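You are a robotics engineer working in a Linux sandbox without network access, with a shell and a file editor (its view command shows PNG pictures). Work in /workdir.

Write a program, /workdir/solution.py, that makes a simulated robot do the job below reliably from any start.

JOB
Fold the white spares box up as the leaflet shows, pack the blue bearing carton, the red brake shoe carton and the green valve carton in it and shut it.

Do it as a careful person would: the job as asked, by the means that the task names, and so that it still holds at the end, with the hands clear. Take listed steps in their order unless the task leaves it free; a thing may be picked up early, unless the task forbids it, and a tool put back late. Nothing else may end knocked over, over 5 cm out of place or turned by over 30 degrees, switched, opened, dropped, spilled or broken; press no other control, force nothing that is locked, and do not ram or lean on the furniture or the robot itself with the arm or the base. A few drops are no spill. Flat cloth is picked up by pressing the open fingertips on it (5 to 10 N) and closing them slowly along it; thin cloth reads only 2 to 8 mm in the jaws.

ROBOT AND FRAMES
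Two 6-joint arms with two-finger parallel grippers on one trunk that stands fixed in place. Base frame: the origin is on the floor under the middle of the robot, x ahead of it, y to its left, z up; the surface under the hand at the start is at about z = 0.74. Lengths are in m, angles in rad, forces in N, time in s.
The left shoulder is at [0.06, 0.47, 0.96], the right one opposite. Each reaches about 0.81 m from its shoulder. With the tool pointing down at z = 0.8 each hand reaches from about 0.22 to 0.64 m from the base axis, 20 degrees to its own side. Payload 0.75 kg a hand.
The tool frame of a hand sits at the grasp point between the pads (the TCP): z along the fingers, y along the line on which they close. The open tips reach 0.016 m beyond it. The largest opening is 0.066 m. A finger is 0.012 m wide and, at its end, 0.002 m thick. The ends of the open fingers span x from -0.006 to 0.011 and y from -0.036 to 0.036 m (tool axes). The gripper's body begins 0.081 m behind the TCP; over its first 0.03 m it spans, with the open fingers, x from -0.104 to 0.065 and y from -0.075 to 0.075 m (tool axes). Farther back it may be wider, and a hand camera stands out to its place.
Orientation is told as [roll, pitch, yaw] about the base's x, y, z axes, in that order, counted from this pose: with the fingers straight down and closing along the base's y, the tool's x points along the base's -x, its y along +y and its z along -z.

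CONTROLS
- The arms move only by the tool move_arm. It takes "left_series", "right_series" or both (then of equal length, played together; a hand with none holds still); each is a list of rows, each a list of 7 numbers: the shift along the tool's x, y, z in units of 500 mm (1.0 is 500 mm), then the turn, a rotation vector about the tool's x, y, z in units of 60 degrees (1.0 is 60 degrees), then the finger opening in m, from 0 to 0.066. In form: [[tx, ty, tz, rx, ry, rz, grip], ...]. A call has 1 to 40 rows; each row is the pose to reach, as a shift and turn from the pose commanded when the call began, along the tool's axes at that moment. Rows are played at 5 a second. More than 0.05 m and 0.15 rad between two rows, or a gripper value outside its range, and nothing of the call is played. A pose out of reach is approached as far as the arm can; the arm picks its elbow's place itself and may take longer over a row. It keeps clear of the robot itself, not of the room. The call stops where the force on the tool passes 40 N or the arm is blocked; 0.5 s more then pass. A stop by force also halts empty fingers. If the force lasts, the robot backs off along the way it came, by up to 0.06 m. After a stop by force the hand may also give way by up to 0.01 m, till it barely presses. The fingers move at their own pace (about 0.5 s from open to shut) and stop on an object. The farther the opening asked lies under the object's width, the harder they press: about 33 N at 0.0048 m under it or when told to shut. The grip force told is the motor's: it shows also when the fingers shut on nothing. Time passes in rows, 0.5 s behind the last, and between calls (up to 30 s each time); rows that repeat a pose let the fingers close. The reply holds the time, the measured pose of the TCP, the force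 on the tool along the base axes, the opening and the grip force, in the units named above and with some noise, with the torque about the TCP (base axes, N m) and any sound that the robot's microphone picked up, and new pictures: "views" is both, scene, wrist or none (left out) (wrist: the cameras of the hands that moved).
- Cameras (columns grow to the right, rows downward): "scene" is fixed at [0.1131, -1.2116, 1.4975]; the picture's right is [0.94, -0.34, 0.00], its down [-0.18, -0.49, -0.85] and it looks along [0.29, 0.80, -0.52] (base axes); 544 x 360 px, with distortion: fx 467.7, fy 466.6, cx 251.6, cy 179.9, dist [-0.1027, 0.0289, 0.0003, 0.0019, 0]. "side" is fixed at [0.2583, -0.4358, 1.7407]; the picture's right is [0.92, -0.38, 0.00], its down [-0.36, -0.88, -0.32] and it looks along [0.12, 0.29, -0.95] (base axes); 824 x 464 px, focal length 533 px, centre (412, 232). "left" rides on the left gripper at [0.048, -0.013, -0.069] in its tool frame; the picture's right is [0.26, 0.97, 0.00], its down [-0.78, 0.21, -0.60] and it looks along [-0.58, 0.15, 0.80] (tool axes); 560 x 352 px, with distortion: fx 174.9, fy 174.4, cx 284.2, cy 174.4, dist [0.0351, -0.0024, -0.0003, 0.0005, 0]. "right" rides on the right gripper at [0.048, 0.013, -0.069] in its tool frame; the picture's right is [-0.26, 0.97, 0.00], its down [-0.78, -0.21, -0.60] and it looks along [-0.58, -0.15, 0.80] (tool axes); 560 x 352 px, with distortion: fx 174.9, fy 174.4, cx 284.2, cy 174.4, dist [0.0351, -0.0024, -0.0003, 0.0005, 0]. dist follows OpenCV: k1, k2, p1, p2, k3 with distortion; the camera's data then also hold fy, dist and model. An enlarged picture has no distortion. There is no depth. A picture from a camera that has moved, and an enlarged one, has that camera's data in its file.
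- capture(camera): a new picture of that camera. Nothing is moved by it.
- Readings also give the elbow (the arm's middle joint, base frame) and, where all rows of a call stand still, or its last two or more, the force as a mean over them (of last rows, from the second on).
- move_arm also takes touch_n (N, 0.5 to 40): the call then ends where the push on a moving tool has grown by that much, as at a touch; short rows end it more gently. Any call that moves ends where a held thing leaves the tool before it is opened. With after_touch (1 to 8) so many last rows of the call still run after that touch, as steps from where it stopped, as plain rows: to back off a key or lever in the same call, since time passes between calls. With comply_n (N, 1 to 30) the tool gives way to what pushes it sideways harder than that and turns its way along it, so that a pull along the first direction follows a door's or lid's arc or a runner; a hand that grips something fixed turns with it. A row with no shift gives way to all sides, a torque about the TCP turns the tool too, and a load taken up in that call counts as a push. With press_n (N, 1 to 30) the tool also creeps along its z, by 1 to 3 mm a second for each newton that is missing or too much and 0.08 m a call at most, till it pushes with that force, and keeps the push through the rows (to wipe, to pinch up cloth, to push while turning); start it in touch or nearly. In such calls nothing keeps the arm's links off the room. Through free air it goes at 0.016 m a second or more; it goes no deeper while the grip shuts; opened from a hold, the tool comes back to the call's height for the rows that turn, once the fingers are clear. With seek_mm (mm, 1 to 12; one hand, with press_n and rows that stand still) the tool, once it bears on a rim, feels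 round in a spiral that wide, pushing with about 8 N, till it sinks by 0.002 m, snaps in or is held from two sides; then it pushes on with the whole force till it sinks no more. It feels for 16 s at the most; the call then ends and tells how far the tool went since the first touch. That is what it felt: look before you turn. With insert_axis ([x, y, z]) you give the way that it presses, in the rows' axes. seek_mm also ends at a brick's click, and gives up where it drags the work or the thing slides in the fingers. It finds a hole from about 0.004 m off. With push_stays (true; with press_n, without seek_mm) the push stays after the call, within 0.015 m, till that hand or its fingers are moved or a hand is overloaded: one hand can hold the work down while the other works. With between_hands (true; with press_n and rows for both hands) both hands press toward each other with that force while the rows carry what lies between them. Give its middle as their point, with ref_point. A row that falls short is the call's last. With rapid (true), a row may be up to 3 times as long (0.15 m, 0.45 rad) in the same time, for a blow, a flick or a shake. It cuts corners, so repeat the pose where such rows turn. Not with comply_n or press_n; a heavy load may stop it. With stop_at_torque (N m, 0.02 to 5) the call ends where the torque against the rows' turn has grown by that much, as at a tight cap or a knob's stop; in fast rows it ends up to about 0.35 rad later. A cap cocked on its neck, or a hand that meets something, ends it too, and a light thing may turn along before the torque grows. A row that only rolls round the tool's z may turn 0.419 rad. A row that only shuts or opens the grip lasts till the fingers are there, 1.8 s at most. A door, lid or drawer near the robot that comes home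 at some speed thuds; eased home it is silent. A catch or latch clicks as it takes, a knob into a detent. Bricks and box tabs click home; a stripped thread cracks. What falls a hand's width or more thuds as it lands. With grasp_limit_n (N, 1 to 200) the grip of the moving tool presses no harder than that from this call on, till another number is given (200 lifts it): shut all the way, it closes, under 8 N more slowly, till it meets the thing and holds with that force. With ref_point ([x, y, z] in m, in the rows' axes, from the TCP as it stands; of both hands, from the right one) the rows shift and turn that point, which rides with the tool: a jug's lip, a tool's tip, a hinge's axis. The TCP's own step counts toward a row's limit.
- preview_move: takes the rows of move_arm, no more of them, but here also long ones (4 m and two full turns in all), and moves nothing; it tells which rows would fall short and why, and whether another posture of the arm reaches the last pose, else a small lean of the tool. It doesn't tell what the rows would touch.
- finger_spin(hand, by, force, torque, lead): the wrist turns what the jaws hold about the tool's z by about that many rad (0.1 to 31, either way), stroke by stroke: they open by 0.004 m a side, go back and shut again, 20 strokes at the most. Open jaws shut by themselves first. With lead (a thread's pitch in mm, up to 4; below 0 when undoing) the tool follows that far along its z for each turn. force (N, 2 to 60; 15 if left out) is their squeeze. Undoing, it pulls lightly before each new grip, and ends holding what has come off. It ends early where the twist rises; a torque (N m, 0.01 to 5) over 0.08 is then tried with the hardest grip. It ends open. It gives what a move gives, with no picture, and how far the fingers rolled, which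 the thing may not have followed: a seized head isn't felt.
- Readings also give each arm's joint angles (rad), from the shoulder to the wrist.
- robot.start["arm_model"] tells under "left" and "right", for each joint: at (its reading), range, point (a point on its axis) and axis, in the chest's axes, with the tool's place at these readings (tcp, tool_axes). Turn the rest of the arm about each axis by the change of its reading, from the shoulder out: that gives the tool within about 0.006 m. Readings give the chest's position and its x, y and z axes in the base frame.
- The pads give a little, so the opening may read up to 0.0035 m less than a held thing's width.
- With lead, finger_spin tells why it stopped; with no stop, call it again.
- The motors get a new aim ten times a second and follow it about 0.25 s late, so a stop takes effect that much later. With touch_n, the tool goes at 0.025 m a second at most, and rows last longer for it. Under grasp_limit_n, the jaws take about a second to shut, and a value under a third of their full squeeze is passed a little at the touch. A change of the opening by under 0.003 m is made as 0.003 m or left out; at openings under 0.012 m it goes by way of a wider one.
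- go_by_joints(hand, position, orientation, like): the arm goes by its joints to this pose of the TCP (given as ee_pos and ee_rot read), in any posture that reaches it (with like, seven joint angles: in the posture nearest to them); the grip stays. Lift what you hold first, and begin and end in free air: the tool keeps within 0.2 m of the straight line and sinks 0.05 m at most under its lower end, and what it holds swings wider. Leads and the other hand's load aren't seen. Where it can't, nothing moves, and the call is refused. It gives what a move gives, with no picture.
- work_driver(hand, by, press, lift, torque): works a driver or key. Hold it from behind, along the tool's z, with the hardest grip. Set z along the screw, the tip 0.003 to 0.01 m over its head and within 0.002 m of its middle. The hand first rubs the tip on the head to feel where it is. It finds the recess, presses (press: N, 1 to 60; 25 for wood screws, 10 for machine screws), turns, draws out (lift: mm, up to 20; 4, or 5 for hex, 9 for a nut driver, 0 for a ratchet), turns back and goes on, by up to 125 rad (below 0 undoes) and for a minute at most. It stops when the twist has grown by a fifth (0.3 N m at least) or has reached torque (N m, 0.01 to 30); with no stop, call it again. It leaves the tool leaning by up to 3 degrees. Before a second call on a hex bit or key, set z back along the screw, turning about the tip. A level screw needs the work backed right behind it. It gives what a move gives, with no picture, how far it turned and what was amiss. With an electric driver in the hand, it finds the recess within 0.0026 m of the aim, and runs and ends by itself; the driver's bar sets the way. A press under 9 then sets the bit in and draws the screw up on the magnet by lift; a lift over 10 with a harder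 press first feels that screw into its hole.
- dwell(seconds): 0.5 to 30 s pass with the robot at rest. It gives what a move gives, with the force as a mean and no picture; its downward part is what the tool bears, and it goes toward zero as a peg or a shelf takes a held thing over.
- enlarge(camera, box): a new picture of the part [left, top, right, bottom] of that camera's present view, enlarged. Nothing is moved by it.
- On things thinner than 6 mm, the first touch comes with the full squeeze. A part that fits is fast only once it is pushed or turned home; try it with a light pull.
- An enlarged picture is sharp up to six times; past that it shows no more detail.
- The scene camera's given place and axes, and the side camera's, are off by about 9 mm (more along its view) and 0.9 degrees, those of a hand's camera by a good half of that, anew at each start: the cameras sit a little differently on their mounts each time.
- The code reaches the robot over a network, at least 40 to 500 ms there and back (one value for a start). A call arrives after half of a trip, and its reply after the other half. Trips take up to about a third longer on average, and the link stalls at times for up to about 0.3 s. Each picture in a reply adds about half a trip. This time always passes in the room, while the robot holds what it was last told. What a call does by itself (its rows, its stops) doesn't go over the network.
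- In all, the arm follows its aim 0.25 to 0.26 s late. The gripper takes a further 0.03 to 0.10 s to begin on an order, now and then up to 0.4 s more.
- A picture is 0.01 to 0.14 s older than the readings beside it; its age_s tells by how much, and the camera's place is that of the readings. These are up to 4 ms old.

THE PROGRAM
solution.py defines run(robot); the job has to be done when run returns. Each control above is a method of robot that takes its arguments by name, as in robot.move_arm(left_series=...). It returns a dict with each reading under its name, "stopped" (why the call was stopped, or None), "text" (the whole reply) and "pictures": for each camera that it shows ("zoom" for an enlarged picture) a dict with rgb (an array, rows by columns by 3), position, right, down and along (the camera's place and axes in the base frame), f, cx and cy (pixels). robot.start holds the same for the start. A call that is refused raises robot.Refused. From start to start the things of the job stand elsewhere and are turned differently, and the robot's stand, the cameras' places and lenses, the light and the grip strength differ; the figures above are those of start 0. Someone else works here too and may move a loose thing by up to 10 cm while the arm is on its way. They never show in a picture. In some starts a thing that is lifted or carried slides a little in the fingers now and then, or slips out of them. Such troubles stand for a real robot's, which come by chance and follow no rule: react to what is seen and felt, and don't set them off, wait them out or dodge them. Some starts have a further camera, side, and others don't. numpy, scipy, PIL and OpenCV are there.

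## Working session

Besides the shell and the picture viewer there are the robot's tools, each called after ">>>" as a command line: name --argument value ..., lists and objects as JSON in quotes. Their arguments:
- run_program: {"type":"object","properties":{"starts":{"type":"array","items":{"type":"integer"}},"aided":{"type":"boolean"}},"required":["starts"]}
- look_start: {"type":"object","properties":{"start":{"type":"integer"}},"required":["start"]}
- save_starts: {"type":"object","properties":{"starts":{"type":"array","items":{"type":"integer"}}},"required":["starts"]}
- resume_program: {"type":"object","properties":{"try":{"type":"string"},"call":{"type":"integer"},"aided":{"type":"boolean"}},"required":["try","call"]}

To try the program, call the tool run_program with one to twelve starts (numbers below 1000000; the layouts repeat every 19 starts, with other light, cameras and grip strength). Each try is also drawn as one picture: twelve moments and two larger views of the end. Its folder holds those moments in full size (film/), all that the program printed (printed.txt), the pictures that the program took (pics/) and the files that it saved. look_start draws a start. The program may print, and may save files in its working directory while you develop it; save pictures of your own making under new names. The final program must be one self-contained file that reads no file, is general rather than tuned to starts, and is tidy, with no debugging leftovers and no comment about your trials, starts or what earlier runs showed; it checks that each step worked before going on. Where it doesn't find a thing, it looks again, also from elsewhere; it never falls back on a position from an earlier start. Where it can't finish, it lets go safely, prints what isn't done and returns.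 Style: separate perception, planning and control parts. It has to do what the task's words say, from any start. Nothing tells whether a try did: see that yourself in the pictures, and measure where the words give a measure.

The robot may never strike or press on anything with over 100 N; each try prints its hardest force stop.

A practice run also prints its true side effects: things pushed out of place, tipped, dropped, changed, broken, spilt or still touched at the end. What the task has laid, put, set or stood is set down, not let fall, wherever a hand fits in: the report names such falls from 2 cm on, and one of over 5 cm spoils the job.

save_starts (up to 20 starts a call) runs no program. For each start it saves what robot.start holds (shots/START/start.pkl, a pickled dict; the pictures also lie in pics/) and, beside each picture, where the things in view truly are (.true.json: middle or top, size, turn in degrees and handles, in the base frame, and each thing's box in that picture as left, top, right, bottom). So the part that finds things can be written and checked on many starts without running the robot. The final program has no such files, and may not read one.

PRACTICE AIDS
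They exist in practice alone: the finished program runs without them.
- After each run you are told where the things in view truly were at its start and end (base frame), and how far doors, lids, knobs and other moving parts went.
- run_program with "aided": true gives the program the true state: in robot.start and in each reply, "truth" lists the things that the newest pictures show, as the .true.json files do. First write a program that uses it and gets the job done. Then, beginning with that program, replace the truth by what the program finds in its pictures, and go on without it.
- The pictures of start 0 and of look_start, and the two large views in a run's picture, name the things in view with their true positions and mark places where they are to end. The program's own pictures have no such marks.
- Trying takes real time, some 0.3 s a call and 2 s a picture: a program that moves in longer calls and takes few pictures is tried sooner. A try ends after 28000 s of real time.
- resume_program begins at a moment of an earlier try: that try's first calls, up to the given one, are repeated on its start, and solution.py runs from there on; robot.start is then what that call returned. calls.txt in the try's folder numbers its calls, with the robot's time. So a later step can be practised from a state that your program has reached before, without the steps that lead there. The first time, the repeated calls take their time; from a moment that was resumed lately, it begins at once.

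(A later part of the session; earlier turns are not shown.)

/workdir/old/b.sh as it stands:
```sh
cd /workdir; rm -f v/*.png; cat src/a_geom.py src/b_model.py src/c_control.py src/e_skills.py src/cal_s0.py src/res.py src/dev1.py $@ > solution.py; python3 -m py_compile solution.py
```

```bash
cd /workdir && ls && wc -l src/*.py && cat b.sh && cat src/a_geom.py src/b_model.py
```

```text
__pycache__
b.sh
exp
old
out.txt
pics
runs
shots
solution.py
src
start0
tools
v
z.sh
  166 src/a_geom.py
   92 src/b_model.py
   58 src/base0.py
  361 src/c_percept.py
    3 src/cal_s0.py
  186 src/d_control.py
  103 src/dev.py
   82 src/dev0.py
   54 src/dev1.py
   48 src/e_a_plan.py
  152 src/e_survey.py
  384 src/f_skills.py
  118 src/g_job.py
    3 src/res.py
 1810 total
cd /workdir; rm -f v/*.png; cat src/[a-z]_*.py src/dev.py $@ > solution.py; python3 -m py_compile solution.py
"""Fold the white spares box, pack the three cartons into it and shut it."""
import contextlib
import copy
import itertools
import re

import cv2
import numpy as np
from scipy.optimize import least_squares

# ======================================================================================
# Geometry
# ======================================================================================

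EX, EY, EZ = np.eye(3)
HANDS = ("left", "right")
MM = 0.001
DEG = np.pi / 180
OPEN = 0.066
TABLE = 0.74


class Trouble(Exception):
    """A step cannot be carried out."""


def unit(v):
    v = np.asarray(v, float)
    return v / np.linalg.norm(v)


def ray(angle):
    return np.array([np.cos(angle), np.sin(angle)])


def cross(a, b):
    return a[..., [1, 2, 0]] * b[..., [2, 0, 1]] - a[..., [2, 0, 1]] * b[..., [1, 2, 0]]


def rot(vector):
    """Rotation matrix of a rotation vector."""
    return cv2.Rodrigues(np.asarray(vector, float))[0]


def rotvec(matrix):
    skew = np.array([matrix[2, 1] - matrix[1, 2], matrix[0, 2] - matrix[2, 0], matrix[1, 0] - matrix[0, 1]]) / 2
    if np.trace(matrix) > 2.9999:
        return skew
    return cv2.Rodrigues(np.ascontiguousarray(matrix))[0].ravel()


def pose(position=(0, 0, 0), rotation=None):
    matrix = np.eye(4)
    matrix[:3, 3] = position
    if rotation is not None:
        matrix[:3, :3] = rotation
    return matrix


def inverse(matrix):
    return pose(-matrix[:3, :3].T @ matrix[:3, 3], matrix[:3, :3].T)


def apply(matrix, points):
    return np.asarray(points, float) @ matrix[:3, :3].T + matrix[:3, 3]


def turn_about(point, vector):
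    """The motion that turns by a rotation vector about a point."""
    rotation = rot(vector)
    return pose(point - rotation @ point, rotation)


def pose_gap(goal, now):
    """Shift and turn, along the outer axes, that lead from one pose to the other."""
    return np.concatenate([goal[:3, 3] - now[:3, 3], rotvec(goal[:3, :3] @ now[:3, :3].T)])


def nudged(matrix, gap):
    return pose(matrix[:3, 3] + gap[:3], rot(gap[3:]) @ matrix[:3, :3])


def orthonormal(matrix):
    u, _, v = np.linalg.svd(matrix)
    return u @ v


def tool_axes(along, closing):
    """Tool orientation from the direction of the fingers and, roughly, the line they close on."""
    z = unit(along)
    y = unit(closing - z * (z @ closing))
    return np.column_stack([cross(y, z), y, z])


def wrap(angle):
    return (angle + np.pi) % (2 * np.pi) - np.pi


class Chain:
    """Kinematics of one arm, both as its motors read and as it truly stands.

    The true pose is that of the tip frame: tool axes, midway between the ends of the fingers.
    `errors` holds joint offsets, sag under gravity, the shift and turn of the foot, and the
    shift and turn of the camera on its mount.
    """

    JOINTS = [0, 1, 3, 4, 5, 6]
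    TIP = np.array([0.0025, 0.0, 0.016])
    CORNERS = np.array([[0.0046, -0.0338, 0.0], [0.0046, 0.0338, 0.0]])
    SPREAD = np.r_[[0.04] * 6, [1e-6, 0.002, 0.004, 0.01, 0.01, 1e-6], [0.005] * 3, [0.01] * 3, [0.006] * 3, [0.01] * 3]

    def __init__(self, model, chest, mount):
        self.mount = mount
        self.rest = np.array(model["at"])[self.JOINTS]
        self.limits = np.array(model["range"])[self.JOINTS]
        self.points = apply(chest, np.array(model["point"])[self.JOINTS])
        self.axes = np.array([unit(chest[:3, :3] @ a) for a in np.array(model["axis"])[self.JOINTS]])
        self.tool = chest @ pose(model["tcp"], orthonormal(np.array(model["tool_axes"]).T))
        self.errors = np.zeros(len(self.SPREAD))
        self.tip = self.TIP.copy()

    def links(self, q):
        """Tool pose as read, with a point on each joint's axis and that axis."""
        rotation, shift = np.eye(3), np.zeros(3)
        points, axes = np.empty((6, 3)), np.empty((6, 3))
        for j, change in enumerate(q - self.rest):
            points[j], axes[j] = rotation @ self.points[j] + shift, rotation @ self.axes[j]
            rotation = rotation @ rot(self.axes[j] * change)
            shift = points[j] - rotation @ self.points[j]
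        return pose(shift, rotation) @ self.tool, points, axes

    def load(self, q):
        """Torque of gravity on each joint."""
        tool, points, axes = self.links(q)
        masses = ((0.8, (points[1] + points[2]) / 2, 2), (0.8, (points[2] + points[4]) / 2, 3),
                  (1.0, apply(tool, [0, 0, -0.12]), 6))
        torque = np.zeros(6)
        for mass, centre, borne_by in masses:
            lever = centre - points[:borne_by]
            torque[:borne_by] += 9.8 * mass * (axes[:borne_by, 1] * lever[:, 0] - axes[:borne_by, 0] * lever[:, 1])
        return torque

    def true_tool(self, q, errors, load=None):
        load = self.load(q) if load is None else load
        foot = pose(errors[12:15]) @ turn_about(self.points[0], errors[15:18])
        return foot @ self.links(q + errors[:6] + errors[6:12] * load)[0]

    def camera_pose(self, q, errors, load=None):
        return self.true_tool(q, errors, load) @ nudged(self.mount, errors[18:])

    def tip_pose(self, q):
        return self.true_tool(q, self.errors) @ pose(self.tip)

    def solve(self, goal, q):
        """Joint readings near q at which the tip frame truly is at the goal, and the miss left."""
        for _ in range(25):
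            now = self.tip_pose(q)
            gap = pose_gap(goal, now)
            miss = np.linalg.norm(gap[:3]) + 0.1 * np.linalg.norm(gap[3:])
            if miss < 1e-4:
                break
            _, points, axes = self.links(q)
            jacobian = np.vstack([cross(axes, now[:3, 3] - points).T, axes.T])
            step = np.linalg.solve(jacobian.T @ jacobian + 2e-5 * np.eye(6), jacobian.T @ gap)
            q = np.clip(q + step / max(1.0, abs(step).max() / 0.5), *self.limits.T)
        return q, miss


# ======================================================================================
# The box and the cartons
# ======================================================================================
# Box frame: origin on the table under the middle of the base, y toward the front wall, z up.
# The "near" side is that of negative x. Panels are drawn as they lie in the flat blank, in mm.

CARD = 2.7 * MM
RIM = 56 * MM


class Panel:
    """A stiff panel: its parent, a point on its crease, the way it extends from there, its outline."""

    def __init__(self, parent, crease, outward, outline):
        self.parent = parent
        self.crease = np.array([*np.multiply(crease, MM), CARD / 2])
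        self.outward = np.array([*outward, 0.0])
        self.outline = np.array([[x * MM, y * MM, CARD / 2] for x, y in outline])
        if np.sum(cross(self.outline, np.roll(self.outline, -1, 0))[:, 2]) < 0:
            self.outline = self.outline[::-1]
        self.length = np.max((self.outline - self.crease) @ self.outward)

    def frame(self, aside=0.0):
        """Crease frame in the flat blank: x outward, z up, moved along the box's x or y by `aside`."""
        along = cross(EZ, self.outward)
        return pose(self.crease + aside * abs(along), np.column_stack([self.outward, along, EZ]))


def make_panels():
    def mirrored(half):
        return half + [(-x, y) for x, y in half[::-1]]

    panels = {
        "base": Panel(None, (0, 0), (0, 1), mirrored([(101.5, -81.5), (101.5, 81.5)])),
        "front": Panel("base", (0, 81.5), (0, 1), mirrored([(102.2, 81.5), (102.2, 134.5)])),
        "top": Panel("front", (0, 134.5), (0, 1), mirrored([(98, 134.5), (98, 141.3)])),
        "inner": Panel("top", (0, 141.3), (0, 1), mirrored([(98, 141.3), (95.2, 191)])),
        "back": Panel("base", (0, -81.5), (0, -1), mirrored([(100.7, -134.9), (100.7, -81.5)])),
        "lid": Panel("back", (0, -134.9), (0, -1), mirrored([(97.2, -287.7), (97.2, -134.9)])),
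        "flap": Panel("lid", (0, -287.7), (0, -1), mirrored([(80.7, -332.3), (92, -287.7)])),
    }
    side = [(101.5, -78.4), (153.5, -78.4), (153.5, 78.4), (101.5, 78.4)]
    ear = [(104, 78.3), (151.5, 78.3), (151.5, 117.5), (141.7, 137), (104, 137)]
    wing = [(97.2, -140.5), (105.2, -141.8), (113.9, -147.2), (123, -157.7), (132.4, -171.8), (141.6, -189.6),
            (141.6, -262.7), (97.2, -280.3)]
    for name, s in (("near", -1), ("far", 1)):
        panels[name + " side"] = Panel("base", (101.5 * s, 0), (s, 0), [(x * s, y) for x, y in side])
        for end, e in (("front", 1), ("back", -1)):
            panels[f"{name} {end} ear"] = Panel(name + " side", (128 * s, 78.3 * e), (0, e),
                                                [(x * s, y * e) for x, y in ear])
        panels[name + " wing"] = Panel("lid", (97.2 * s, -226), (s, 0), [(x * s, y) for x, y in wing])
    return panels


PANELS = make_panels()


def lineage(name):
    """A panel and those that it hangs on."""
    return [name] + (lineage(PANELS[name].parent) if PANELS[name].parent else [])


def folded(name, angles):
    """The motion that takes a panel from the flat blank to its place at these crease angles."""
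    panel = PANELS[name]
    if panel.parent is None:
        return np.eye(4)
    return folded(panel.parent, angles) @ turn_about(panel.crease, cross(panel.outward, EZ) * angles.get(name, 0.0))


def slope(name, angles):
    """How far a panel has turned in all, where its crease and those it hangs on are parallel."""
    return sum(angles[each] for each in lineage(name))


def rest_angle(bend):
    """Where a crease springs back to from a bend that was held for a while."""
    return 0.63 * (bend - 7.5 * DEG)


CARTONS = {"green": (0.055, 0.040, 0.018), "blue": (0.060, 0.045, 0.018), "red": (0.075, 0.045, 0.018)}


class Carton:
    """A carton as it rests: the pose of the middle of its underside, and its size along that pose's axes."""

    def __init__(self, x, y, yaw, size):
        self.pose, self.size = pose([x, y, TABLE], rot(EZ * yaw)), np.array(size)
        self.spot = self.pose[:3, 3]
        self.corners = apply(self.pose, np.array(list(itertools.product((-0.5, 0.5), (-0.5, 0.5), (0, 1)))) * size)
```

```bash
cd /workdir && cat src/c_percept.py
```

```text
# ======================================================================================
# Perception
# ======================================================================================

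WOOD_TINT = 0.63
CAMERA_PLAY = np.array([0.4 * MM] * 3 + [0.12 * DEG] * 3)
CELL = 3 * MM
GRID = np.stack(np.meshgrid(np.arange(0.0, 0.85, CELL), np.arange(-0.8, 0.6, CELL), [TABLE], indexing="ij"), -1)[:, :, 0]


def disc(radius):
    return cv2.getStructuringElement(cv2.MORPH_ELLIPSE, (2 * radius + 1,) * 2)


def cells(points):
    """Column and row in the table's grid."""
    return ((points - GRID[0, 0]) / CELL)[..., 1::-1]


def white_of(picture):
    """The colour that a camera gives to white card, from a picture that shows some."""
    rgb = cv2.blur(np.float32(picture["rgb"]), (5, 5)).reshape(-1, 3)
    rgb = rgb[rgb.max(1) < 248]
    white = np.median(rgb[rgb.min(1) >= np.percentile(rgb.min(1), 94)], 0)
    return white / white.mean()


class View:
    """A picture of a hand camera, with the camera's pose and the joint readings that go with it."""

    def __init__(self, picture, white, chain, q):
        self.lens, self.q, self.pose = picture, q, chain.camera_pose(q, chain.errors)
        self.rgb = np.float32(picture["rgb"] / white)
        smooth = cv2.GaussianBlur(self.rgb, (0, 0), 1.0)
        level = np.percentile(smooth.max(2), 90)
        self.rgb, self.smooth = self.rgb / level, smooth / level
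        self.white = self.rgb[..., 2] - WOOD_TINT * self.rgb[..., 0]
        dark = cv2.morphologyEx(np.uint8(self.smooth.max(2) < 0.3), cv2.MORPH_OPEN, disc(3))
        self.clear = np.float32(1 - cv2.dilate(dark, disc(3)))

    def project(self, points, camera=None):
        """Pixels of points; those that the lens does not take in come to lie far outside the picture."""
        camera, lens = self.pose if camera is None else camera, self.lens
        local = (points - camera[:3, 3]) @ camera[:3, :3]
        x, y = (local[..., i] / np.maximum(local[..., 2], 1e-4) for i in (0, 1))
        k1, k2, p1, p2, k3 = lens.get("dist", np.zeros(5))
        r2 = np.minimum(x * x + y * y, 4.0)
        gain = 1 + r2 * (k1 + r2 * (k2 + r2 * k3))
        x, y = x * gain + 2 * p1 * x * y + p2 * (r2 + 2 * x * x), y * gain + 2 * p2 * x * y + p1 * (r2 + 2 * y * y)
        pixels = np.stack([lens["cx"] + lens["f"] * x, lens["cy"] + lens.get("fy", lens["f"]) * y], -1) - 0.5
        return np.where(r2[..., None] < 4.0, pixels, -999.0)

    def flatten(self, image, height=0.0):
        """An image laid onto the table's grid, as if all that it shows lay at this height."""
        return pick(image, self.project(GRID + height * EZ))


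def pick(image, pixels):
    """Values of an image at a two-dimensional array of pixels; zero outside it."""
    if not pixels.size:
        return np.zeros(pixels.shape[:2], np.float32)
    return cv2.remap(np.float32(image), np.float32(pixels), None, cv2.INTER_LINEAR)


def panel_features():
    """Bounding planes of every panel, which of them are cut edges, and points spread along all edges."""
    planes = np.tile([0.0, 0.0, 1.0, -9.0], (len(PANELS), 10, 1))
    cut, samples = np.zeros(planes.shape[:2], bool), []
    for index, (name, panel) in enumerate(PANELS.items()):
        hinged = [other for other in PANELS.values() if other.parent == name or (other is panel and panel.parent)]
        planes[index, :2] = [0, 0, 1, -CARD], [0, 0, -1, 0]
        for side, (a, b) in enumerate(zip(panel.outline, np.roll(panel.outline, -1, 0)), 2):
            length, tangent = np.linalg.norm(b - a), unit(b - a)
            normal = cross(tangent, EZ)
            planes[index, side] = [*normal, -normal @ a]
            cut[index, side] = not any(abs(([a, b] - other.crease) @ other.outward).max() < MM for other in hinged)
            for run in np.linspace(3 * MM, length - 3 * MM, int(length / (7 * MM))):
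                for face in (-1, 1, 0) if cut[index, side] else (-1, 1):
                    samples.append([index, face, *(a + run * tangent + face * CARD / 2 * EZ), *tangent])
    return planes, cut, np.array(samples)


class Shape:
    """The box at a given pose and given crease angles."""

    PLANES, CUT, SAMPLES = panel_features()
    CARRIES = {name: np.array([name in lineage(other) for other in PANELS]) for name in PANELS}

    def __init__(self, place, angles):
        self.pose, self.angles = place, angles
        self.frames = np.array([place @ folded(name, angles) for name in PANELS])

    def bent(self, angles):
        return Shape(self.pose, {**self.angles, **angles})

    def corners(self):
        return [apply(frame, panel.outline) for frame, panel in zip(self.frames, PANELS.values())]

    def cast(self, eye, points):
        """For the rays from the eye through the points: whether they meet a white face, and at what share of the way."""
        normals = self.PLANES[..., :3] @ self.frames[:, :3, :3].transpose(0, 2, 1)
        height = np.einsum("psi,pi->ps", normals, eye - self.frames[:, :3, 3]) + self.PLANES[..., 3]
        rays = np.float32(points - eye).T
        white, nearest = np.zeros(len(points), bool), np.full(len(points), np.inf, np.float32)
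        for normal, above, cut in zip(np.float32(normals), np.float32(height), self.CUT):
            rate = normal @ rays + np.float32(1e-12)
            share = -above[:, None] / rate
            entries = np.where(rate < 0, share, 0)
            entry = entries.max(0)
            hit = (entry < np.where(rate < 0, np.inf, share).min(0)) & (entry < nearest)
            nearest[hit], white[hit] = entry[hit], ~cut[entries[:, hit].argmax(0)]
        return white, nearest


class Edges:
    """The edges of a shape that a view should show: steps from white card to something else, and dark cuts on white."""

    PROBES = np.array([-3.5, -0.4, 0.4, 3.5])
    TAPS = np.arange(-8, 9) / 2
    STEP = np.float32(-TAPS * np.exp(-TAPS ** 2 / 4) / 3.9)[None]
    LINE = np.float32((TAPS ** 2 / 2 - 1) * np.exp(-TAPS ** 2 / 4) / 3.4)[None]

    def __init__(self, shape, view, panels):
        self.view, eye = view, view.pose[:3, 3]
        samples = shape.SAMPLES[panels[shape.SAMPLES[:, 0].astype(int)]]
        panel, frames = samples[:, 0].astype(int), shape.frames[samples[:, 0].astype(int)]
        point = np.einsum("nij,nj->ni", frames[:, :3, :3], samples[:, 2:5]) + frames[:, :3, 3]
        tangent = np.einsum("nij,nj->ni", frames[:, :3, :3], samples[:, 5:])
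        across = cross(tangent, point - eye)
        across /= np.linalg.norm(across, axis=1, keepdims=True)
        pixel = view.project(point)
        along = view.project(point + MM * tangent) - pixel
        normal = along[:, ::-1] * [1, -1] / (np.linalg.norm(along, axis=1, keepdims=True) + 1e-9)
        scale = np.sum((view.project(point + MM * across) - pixel) * normal, 1) / MM
        keep = np.flatnonzero(pick(view.clear, pixel[:, None] + normal[:, None] * self.PROBES[:, None]).min(1) > 0.9)
        probes = point[keep, None] + (across[keep] / scale[keep, None])[:, None] * self.PROBES[:, None]
        white, share = (part.reshape(-1, 4) for part in shape.cast(eye, probes.reshape(-1, 3)))
        pattern = white @ [8, 4, 2, 1]
        usable = np.where(samples[keep, 1] == 0, pattern == 9, (pattern == 12) | (pattern == 3))
        usable &= share[:, 1:3].min(1) > 0.975
        keep, self.sign = keep[usable], (1 * white[:, 0] - white[:, 3])[usable]
        self.panel, self.point, self.pixel, self.normal = panel[keep], point[keep], pixel[keep], normal[keep]
        self.gradient = across[keep] * scale[keep, None]

    def match(self, reach):
        """How many pixels off each edge is found, and how distinct it is, from 0 to 1."""
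        if not len(self.point):
            return np.zeros(0), np.zeros(0)
        offsets = np.arange(-reach - 4, reach + 4.1, 0.5)
        pixels = self.pixel[:, None] + self.normal[:, None] * offsets[:, None]
        profile, window = pick(self.view.white, pixels), np.ones((1, 11), np.uint8)
        step = self.sign[:, None] * cv2.filter2D(profile, -1, self.STEP)
        line = 2 * cv2.filter2D(profile, -1, self.LINE - self.LINE.mean())
        contrast = np.where(self.sign[:, None] == 0, line, step) * cv2.erode(pick(self.view.clear, pixels), window[:, :5])
        level = np.maximum(cv2.dilate(profile, window), 0.09)
        contrast, level, offsets = contrast[:, 8:-8], level[:, 8:-8], offsets[8:-8]
        peaks = (contrast[:, 1:-1] >= contrast[:, :-2]) & (contrast[:, 1:-1] > contrast[:, 2:])
        merit = peaks * (contrast / np.sqrt(level) * (1 - 0.4 * abs(offsets) / reach))[:, 1:-1]
        rows, best = np.arange(len(merit)), merit.argmax(1) + 1
        before, peak, after = (contrast[rows, best + i] for i in (-1, 0, 1))
        fine = 0.25 * (after - before) / np.maximum(2 * peak - before - after, 1e-6)
        return offsets[best] + np.clip(fine, -0.25, 0.25), (merit.max(1) > 0) * np.clip(peak / level[rows, best] * 5 - 1, 0, 1)

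    def found(self):
        return self.match(2.0)[1]


EVERY_PANEL = np.ones(len(PANELS), bool)


def refine(shape, views, reaches, place_spread, angle_spread, camera_spread, panels=EVERY_PANEL):
    """Fit the box's place and crease angles, and the poses of the views, to the edges that the views show.

    The spreads tell how far each may be off. Gives the new shape and the last normal matrix; views change in place.
    """
    names = list(angle_spread)
    spread = np.r_[place_spread, list(angle_spread.values()), np.tile(camera_spread, len(views))]
    moved, first = np.zeros(len(spread)), 3 + len(names)
    for reach in reaches:
        rows, misses, trust = [], [], []
        for number, view in enumerate(views):
            edges = Edges(shape, view, panels)
            row = np.zeros((len(edges.point), len(spread)))
            row[:, :2] = edges.gradient[:, :2]
            row[:, 2] = cross(edges.point - shape.pose[:3, 3], edges.gradient)[:, 2]
            for column, name in enumerate(names, 3):
                crease = shape.frames[list(PANELS).index(name)] @ PANELS[name].frame()
                turn = -cross(edges.point - crease[:3, 3], edges.gradient) @ crease[:3, 1]
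                row[:, column] = turn * shape.CARRIES[name][edges.panel]
            row[:, first + 6 * number:][:, :6] = -np.c_[edges.gradient, cross(edges.point - view.pose[:3, 3], edges.gradient)]
            miss, distinct = edges.match(reach)
            rows, misses, trust = rows + [row], misses + [miss], trust + [distinct]
        rows, misses, trust = np.vstack(rows), np.concatenate(misses), np.concatenate(trust)
        step = np.zeros(len(spread))
        for noise in np.geomspace(reach, max(0.6, reach / 6), 6):
            weights = trust / (noise ** 2 + (misses - rows @ step) ** 2) / 3
            normal = rows.T @ (rows * weights[:, None])
            step = np.linalg.solve(normal + np.diag(spread ** -2.0), rows.T @ (weights * misses) - moved / spread ** 2)
        moved += step
        shape = Shape(nudged(shape.pose, np.r_[step[:2], 0, 0, 0, step[2]]),
                      {**shape.angles, **{name: shape.angles[name] + change for name, change in zip(names, step[3:])}})
        for view, change in zip(views, step[first:].reshape(-1, 6)):
            view.pose = nudged(view.pose, change)
    return shape, normal


def support(shape, views, panels=EVERY_PANEL):
    """How many of the shape's edge points the views bear out, and how many they should."""
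    found = np.concatenate([Edges(shape, view, panels).found() for view in views])
    return found.sum(), len(found)


def search_table(shape, views):
    """The shape moved to where on the whole table its silhouette fits the views best."""
    maps = [view.flatten(np.clip((view.smooth[..., 2] / (view.smooth[..., 0] + 0.02) - 0.83) / 0.08, -1, 1) * view.clear *
                         np.clip(view.smooth[..., 0] / 0.7, 0, 1)) for view in views]
    middle = np.round(cells(shape.pose[:3, 3])).astype(int)
    half, best = int(0.39 / CELL), (-np.inf, shape.pose)
    for yaw in np.arange(-60, 61, 3) * DEG:
        place = pose(GRID[middle[1], middle[0]], rot(EZ * yaw))
        corners, score = Shape(place, shape.angles).corners(), 0
        for view, evidence in zip(views, maps):
            eye, inside = view.pose[:3, 3], np.zeros((2 * half + 1,) * 2, np.uint8)
            for points in corners:
                shadow = eye + (points - eye) * (eye[2] - TABLE) / np.maximum(eye[2] - points[:, 2:], 0.03)
                cv2.fillConvexPoly(inside, np.int32(np.round(cells(shadow) - middle + half)), 1)
            score = score + cv2.filter2D(evidence, -1, np.float32(3.0 * inside - 2.0 * cv2.dilate(inside, disc(6))),
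                                         borderType=cv2.BORDER_CONSTANT)
        row, column = np.unravel_index(score.argmax(), score.shape)
        if score.max() > best[0]:
            best = score.max(), pose(GRID[row, column], place[:3, :3])
    return Shape(best[1], shape.angles)


def track(shape, views, worked):
    """The shape fitted to the views, after work on the creases given with their possible angles in degrees."""
    moving = np.any([shape.CARRIES[name] for name in worked] + [~EVERY_PANEL], 0)
    shape = refine(shape, views, (16, 12, 8, 5, 3), [0.015, 0.015, 5 * DEG], {}, CAMERA_PLAY, ~moving)[0]

    def merit(candidate):
        found, expected = support(candidate, views, moving)
        return found - 0.45 * expected

    choices = itertools.product(*(np.arange(low, high + 1, 3) * DEG for low, high in worked.values()))
    shape = max((shape.bent(dict(zip(worked, angles))) for angles in choices), key=merit)
    loose = {name: (5 if name in worked else 1.5) * DEG for name, angle in shape.angles.items() if angle or name in worked}
    return refine(shape, views, (4, 3, 2), [5 * MM, 5 * MM, 2 * DEG], loose, CAMERA_PLAY)[0]


def fits(shape, views, share=0.7, least=50):
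    found, expected = support(shape, views)
    return found >= max(least, share * expected)


def locate_camera(shape, view):
    """Pose of a view's camera in the box frame and the covariance of that pose, or None if the box does not fit."""
    view = copy.copy(view)
    shape, normal = refine(shape, [view], (20, 16, 12, 8, 5, 3, 2), [1e-6] * 3, {}, [0.015] * 3 + [0.07] * 3)
    if not fits(shape, [view], 0.85):
        return None
    axes = np.kron(np.eye(2), shape.pose[:3, :3].T)
    return inverse(shape.pose) @ view.pose, axes @ np.linalg.inv(normal[3:, 3:] + 10 * np.eye(6)) @ axes.T


def find_fingertips(views, chain):
    """Pixels of the two open fingertips: the outermost points of what is dark in every view."""
    brightest = np.sort([view.rgb.max(2) for view in views], 0)[-2]
    fine = cv2.resize(brightest, None, fx=3, fy=3, interpolation=cv2.INTER_CUBIC)
    dark = (np.argwhere(fine < 0.55)[:, ::-1] - 1) / 3
    tips = []
    for corner in chain.TIP + chain.CORNERS:
        pixel, ahead = views[0].project(np.array([corner, corner + 0.01 * EZ]), chain.mount)
        near = dark[np.linalg.norm(dark - pixel, axis=1) < 30]
        if not len(near):
            raise Trouble("a fingertip does not show in its hand's camera")
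        run = near @ unit(ahead - pixel)
        tips.append(near[run > run.max() - 0.8].mean(0) + 0.8 * unit(ahead - pixel))
    return np.array(tips)


def fit_arms(chains, sightings, place):
    """Set the errors of both arms from sightings (hand, view, camera pose in the box frame, its covariance).

    Gives the box's pose and how badly each sighting fits.
    """
    whiteners = [np.linalg.inv(np.linalg.cholesky(covariance + np.diag(CAMERA_PLAY ** 2))) for *_, covariance in sightings]
    loads = [chains[hand].load(view.q) for hand, view, *_ in sightings]

    def unpack(x):
        return dict(zip(HANDS, x[3:].reshape(2, -1) * Chain.SPREAD)), nudged(place, np.r_[x[:2], 0, 0, 0, x[2]])

    def misfits(x):
        errors, box = unpack(x)
        return np.array([whitener @ pose_gap(seen, inverse(box) @ chains[hand].camera_pose(view.q, errors[hand], load))
                         for (hand, view, seen, _), whitener, load in zip(sightings, whiteners, loads)])

    x = least_squares(lambda x: np.r_[misfits(x).ravel(), x], np.zeros(3 + 2 * len(Chain.SPREAD)),
                      loss="soft_l1", f_scale=3, ftol=1e-4).x
    errors, box = unpack(x)
    for hand, chain in chains.items():
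        chain.errors = errors[hand]
    return box, np.linalg.norm(misfits(x), axis=1)


def fit_tip(chain, views):
    """Set where the fingers end, from where the calibrated camera sees them."""
    seen, camera = find_fingertips(views, chain), nudged(chain.mount, chain.errors[18:])
    chain.tip = least_squares(lambda tip: (views[0].project(tip + chain.CORNERS, camera) - seen).ravel(), chain.TIP).x


def coloured(view, colour):
    red, green, blue = view.smooth.transpose(2, 0, 1)
    return np.uint8({"red": (red > 1.8 * green + 0.04) & (green < 1.4 * blue + 0.02),
                     "green": green > 1.15 * np.maximum(red, blue) + 0.03,
                     "blue": blue > np.maximum(1.35 * red, 1.15 * green) + 0.04,
                     "wood": (abs(blue - WOOD_TINT * red) < 0.09 * red) & (abs(green - 0.8 * red) < 0.07 * red) & (red > 0.35),
                     }[colour])


def patches(view, colour):
    """Points over the table where the view shows a patch of this colour that could be a carton."""
    flat = np.uint8(view.flatten(coloured(view, colour), 0.015) > 0.5)
    _, _, stats, middles = cv2.connectedComponentsWithStats(cv2.morphologyEx(flat, cv2.MORPH_CLOSE, disc(2)))
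    return [GRID[round(row), round(column)] + 0.015 * EZ for (column, row), area in zip(middles[1:], stats[1:, 4] * CELL ** 2)
            if 3e-4 < area < 8e-3]


def fit_carton(view, colour, near):
    """The carton whose outline matches the coloured patch at a point of an enlarged view, or None."""
    mask = cv2.morphologyEx(coloured(view, colour), cv2.MORPH_CLOSE, disc(3))
    middle = tuple(map(float, view.project(near)))
    pixel = np.linalg.norm(near - view.pose[:3, 3]) / view.lens["f"]
    hulls = [cv2.convexHull(contour) for contour in cv2.findContours(mask, cv2.RETR_EXTERNAL, cv2.CHAIN_APPROX_SIMPLE)[0]]
    hulls = [hull for hull in hulls if cv2.pointPolygonTest(hull, middle, True) * pixel > -0.01]
    if not hulls:
        return None
    hull = max(hulls, key=cv2.contourArea)
    if mask[cv2.fillConvexPoly(np.zeros_like(mask), hull, 1) > 0].mean() > 0.93:
        return None
    directions = ray(np.arange(0, 360, 10) * DEG)
    extent = (hull[:, 0] @ directions).max(0)

    def misses(x, size):
        miss = ((view.project(Carton(*x, size).corners) @ directions).max(0) - extent) * pixel
        return miss - 0.6 * miss.mean()

    a, b, c = CARTONS[colour]
    tries = [(least_squares(misses, [*near[:2], yaw], x_scale=[1, 1, 30], args=(size,), max_nfev=15), size)
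             for size in ((a, b, c), (a, c, b), (b, c, a)) for yaw in np.arange(4) * np.pi / 4]
    best, size = min(tries, key=lambda each: each[0].cost)
    return Carton(*best.x, size) if np.sqrt(np.mean(best.fun ** 2)) < 1.8 * MM else None


def room_around(views, carton):
    """For each cell of the table's grid, how far it is from anything but bare table and this carton."""
    bare = np.uint8(np.any([view.flatten(coloured(view, "wood")) > 0.5 for view in views], 0))
    own = cv2.fillConvexPoly(np.zeros_like(bare), cv2.convexHull(np.int32(np.round(cells(carton.corners)))), 1)
    bare = cv2.morphologyEx(bare | cv2.dilate(own, disc(5)), cv2.MORPH_CLOSE, disc(2))
    return cv2.distanceTransform(bare, cv2.DIST_L2, 5) * CELL
```

```bash
cd /workdir && cat src/d_control.py src/e_a_plan.py
```

```text
# ======================================================================================
# Control
# ======================================================================================

DOWN = np.diag([-1.0, 1.0, -1.0])


def read_pose(reply, hand):
    roll, pitch, yaw = reply[hand + "_ee_rot"]
    return pose(reply[hand + "_ee_pos"], rot(EZ * yaw) @ rot(EY * pitch) @ rot(EX * roll) @ DOWN)


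class Arm:
    """One arm: what it reads, what it was told, and how far its soft joints trail."""

    SAG = np.array([0, -0.0007, 0, 0, -0.008, 0])
    FRICTION = np.array([0.002, 0.007, 0.009, 0.004, 0.004, 0.003])
    LOAD_FRICTION = np.array([0, 0.0008, 0, 0, 0, 0])
    STIFFNESS = np.array([50.0, 280.0, 240.0, 80.0, 45.0, 12.0])

    def __init__(self, name, start, picture):
        self.name = name
        chest = pose(start["chest position"], np.array(start["chest axes"]).T)
        camera = pose(picture["position"], orthonormal(np.array([picture[axis] for axis in ("right", "down", "along")]).T))
        self.chain = Chain(start["arm_model"][name], chest, inverse(read_pose(start, name)) @ camera)
        self.white = None
        self.read(start)
        self.grip = float(np.clip(self.opening, 0, OPEN))
        self.restart()

    def read(self, reply):
        self.reading = read_pose(reply, self.name)
        self.opening = reply[self.name + "_opening"]
        self.force = np.array(reply[self.name + "_wrist_force"])
        self.squeeze = reply[self.name + "_grasp_force"]
        q = np.array(reply[self.name + "_joint angles"])[Chain.JOINTS]
        tool, points, axes = self.chain.links(q)
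        jacobian = cross(axes, tool[:3, 3] - points).T
        self.q = q + jacobian.T @ np.linalg.solve(jacobian @ jacobian.T + 0.01 * np.eye(3), (self.reading - tool)[:3, 3])

    def restart(self):
        """The robot takes the measured pose as the commanded one."""
        self.aim = self.reading
        self.wanted_q = self.q
        self.sense = np.zeros(6)
        self.push = np.zeros(3)
        self.trims = 0

    def trim(self):
        """In free air: average the misses since the last restart into the commanded pose. Gives the change."""
        self.trims += 1
        change = pose_gap(self.reading, self.chain.links(self.wanted_q)[0]) / self.trims
        self.aim = nudged(self.aim, change)
        self.wanted_q = self.wanted_q + (self.q - self.wanted_q) / self.trims
        return np.linalg.norm(change[:3]) + 0.1 * np.linalg.norm(change[3:])

    @property
    def tip(self):
        return self.chain.tip_pose(self.q)

    @property
    def wanted(self):
        return self.chain.tip_pose(self.wanted_q)

    def row(self, q, grip, push, origin):
        """The row that brings the joints to q and the tip to push, led by as much as they will trail."""
        self.sense = np.clip(self.sense + (q - self.wanted_q) / 0.002, -1, 1)
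        load = self.chain.load(q)
        lead = self.SAG * load + self.sense * (self.FRICTION + self.LOAD_FRICTION * abs(load))
        tool, points, axes = self.chain.links(q)
        lead += cross(axes, apply(tool, Chain.TIP) - points) @ push / self.STIFFNESS
        gap = pose_gap(self.chain.links(q + lead)[0], self.aim)
        self.aim = nudged(self.aim, gap / max(1, np.linalg.norm(gap[:3]) / 0.049, np.linalg.norm(gap[3:]) / 0.148))
        self.wanted_q, self.grip, self.push = q, grip, push
        step = inverse(origin) @ self.aim
        return [*map(float, step[:3, 3] / 0.5), *map(float, rotvec(step[:3, :3]) / (60 * DEG)), float(grip)]

    def grasp_axes(self, along, closing):
        """Tool orientation for these fingers, of the two possible the one that leaves the wrist least rolled."""
        axes = tool_axes(along, closing)
        outward = unit([1.0, -np.sign(self.chain.points[0, 1]), 0.0])
        return axes if axes[:, 0] @ (outward + EZ) < 0 else tool_axes(along, -closing)

    def outward(self, point):
        """The level direction from the shoulder to a point."""
        return unit((point - self.chain.points[0]) * [1, 1, 0])

    def reaches(self, tip):
        """Whether the tip gets there with the elbow and the wrist still bent."""
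        q, miss = self.chain.solve(tip, self.chain.rest)
        return miss < MM and q[2] > 0.65 and q[4] > 0.2 and bool(np.all(abs(q[:, None] - self.chain.limits) > 0.03))


class Way:
    """A waypoint: true pose of the tip frame, finger opening, and the force that the tip is to exert."""

    def __init__(self, tip, grip, push=(0.0, 0.0, 0.0)):
        self.tip, self.grip, self.push = tip, float(np.clip(grip, 0, OPEN)), np.array(push, float)


class Rig:
    """The robot: turns waypoints into rows and keeps the readings."""

    def __init__(self, robot):
        self.robot = robot
        self.clicks = 0
        self.arms = {hand: Arm(hand, robot.start, robot.start["pictures"][hand]) for hand in HANDS}

    def call(self, control, **arguments):
        try:
            reply = getattr(self.robot, control)(**arguments)
        except self.robot.Refused as refusal:
            raise Trouble(f"the robot refuses: {refusal}") from refusal
        self.clicks += str(reply.get("heard", "")).count("click")
        if "left_ee_pos" in reply:
            for arm in self.arms.values():
                arm.read(reply)
        return reply

    def plan(self, hand, ways, step, turn):
        """Joint readings, opening and push for each row along straight lines through the waypoints."""
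        arm = self.arms[hand]
        tip, q, push, rows = arm.wanted, arm.wanted_q, arm.push, []
        for way in ways:
            gap = pose_gap(way.tip, tip)
            lengths = np.linalg.norm([gap[:3], gap[3:], way.push - push], axis=1) / [step, turn, 4.0]
            count = max(1, int(np.ceil(lengths.max())))
            for part in np.arange(1, count + 1) / count:
                q, miss = arm.chain.solve(nudged(tip, gap * part), q)
                if miss > 3 * MM:
                    raise Trouble(f"the {hand} hand cannot reach {way.tip[:3, 3].round(3)}")
                rows.append((q, way.grip, push + (way.push - push) * part))
            tip, push = way.tip, way.push
        return rows

    def move(self, left=None, right=None, step=0.04, turn=0.13, carrying=False, **options):
        """Move through the waypoints. Card that slackens in the jaws stops a call, too; then the move is taken up again."""
        plans = {hand: self.plan(hand, ways, step, turn) for hand, ways in zip(HANDS, (left, right)) if ways}
        first, count, pauses = 0, max(map(len, plans.values())), 0
        while first < count:
            for hand, rows in plans.items():
                arm, origin = self.arms[hand], self.arms[hand].aim
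                options[hand + "_series"] = [arm.row(*rows[min(i, len(rows) - 1)], origin)
                                             for i in range(first, min(count, first + 40))]
            reply = self.call("move_arm", **options)
            stop = reply["stopped"]
            short = [hand for hand in plans if any(key.startswith(hand + " hand out of reach") for key in reply)]
            for hand in HANDS if stop else short:
                arm = self.arms[hand]
                plans.setdefault(hand, [(arm.wanted_q, arm.grip, arm.push)])
                arm.restart()
            slack = re.search(r"row (\d+).*held thing left", stop or "")
            if short or (stop and (carrying or not slack or pauses > 5)):
                raise Trouble(stop or f"the {short[0]} hand falls short")
            first = min(first + int(slack[1]), count - 1) if stop else first + 40
            pauses += bool(stop)

    def travel(self, **ways):
        """Move through free air, and make good what the hands miss their last waypoints by."""
        for _ in range(3):
            self.move(**ways)
            if max([self.arms[hand].trim() for hand in ways]) < 5 * MM:
                return
            ways = {hand: path[-1:] for hand, path in ways.items()}

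    def let_go(self):
        """Ease the jaws open and draw both hands back and up, as far as that goes."""
        for hand, arm in self.arms.items():
            for shift in (0 * EZ, 0.02 * EZ - 0.05 * arm.tip[:3, 2], 0.06 * EZ - 0.03 * arm.outward(arm.tip[:3, 3])):
                with contextlib.suppress(Trouble):
                    if arm.tip[2, 3] < TABLE + 0.2:
                        self.move(**{hand: [Way(pose(shift) @ arm.tip, arm.opening + 0.012)] * 2}, step=0.015,
                                  grasp_limit_n=200)

    def wait(self, seconds):
        self.call("dwell", seconds=seconds)

    def view(self, hand, part=None):
        """A new picture of a hand's camera, or of a part of it, enlarged."""
        reply = self.call("capture", camera=hand) if part is None else self.call("enlarge", camera=hand, box=part)
        picture, arm = reply["pictures"][hand if part is None else "zoom"], self.arms[hand]
        if arm.white is None:
            arm.white = white_of(picture)
        return View(picture, arm.white, arm.chain, arm.q)


# ======================================================================================
# Planning
# ======================================================================================
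# The box is worked at two places that suit the arms' reach: at the first the right hand gets at all walls,
# at the second the left hand gets at the front wall and the inside.

FOLDING_PLACE = pose([0.41, -0.235, TABLE])
PACKING_PLACE = pose([0.378, -0.085, TABLE], rot(EZ * 11 * DEG))
BERTHS = {"green": (-0.022, -0.042), "blue": (-0.032, 0.026), "red": (0.034, 0.014)}


def least_lean(arm, tip_at):
    """The smallest lean at which the arm reaches a pose, which is given as a function of the lean."""
    for lean in np.arange(0, 50, 3) * DEG:
        if arm.reaches(tip_at(lean)):
            return lean
    raise Trouble(f"the {arm.name} hand does not reach that far")


def in_reach(spots, arm, margin=0.0):
    """Whether the arm gets to these spots with its fingers straight down."""
    return np.linalg.norm((spots - arm.chain.points[0])[..., :2], axis=-1) < 0.58 - margin


def crowds(spots, place, margin=0.0):
    """Whether a carton at these spots is too near to a box at this place for the hand to take it."""
    local = apply(inverse(place), spots)
    return (abs(local[..., 0]) < 0.165 + margin) & (local[..., 1] < 0.145 + margin)


def stowed(carton, place):
    """Whether a carton lies in the box, clear of where the lid's wings and flap come down."""
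    return bool(np.all(abs(apply(inverse(place), carton.corners)[:, :2] - [0, -0.007]) < [0.088, 0.073]))


def handy_spot(room, carton, arm, place):
    """The spot to slide a carton to: in reach, clear of the box and of all else, by a short and open way."""
    good = in_reach(GRID, arm, 0.025) & ~crowds(GRID, place, 0.025) & (room > 0.04)
    spots = GRID[good]
    if not len(spots):
        raise Trouble("the table has no room for a carton")
    shares = np.linspace(0.3, 1, 12)[:, None, None]
    columns, rows = np.moveaxis(np.round(cells(carton.spot + shares * (spots - carton.spot))).astype(int), -1, 0)
    cost = (np.linalg.norm(spots - carton.spot, axis=1) + 10 * np.maximum(0.04 - room[rows, columns].min(0), 0) +
            2 * np.maximum(0.06 - room[good], 0))
    return spots[cost.argmin()]
```

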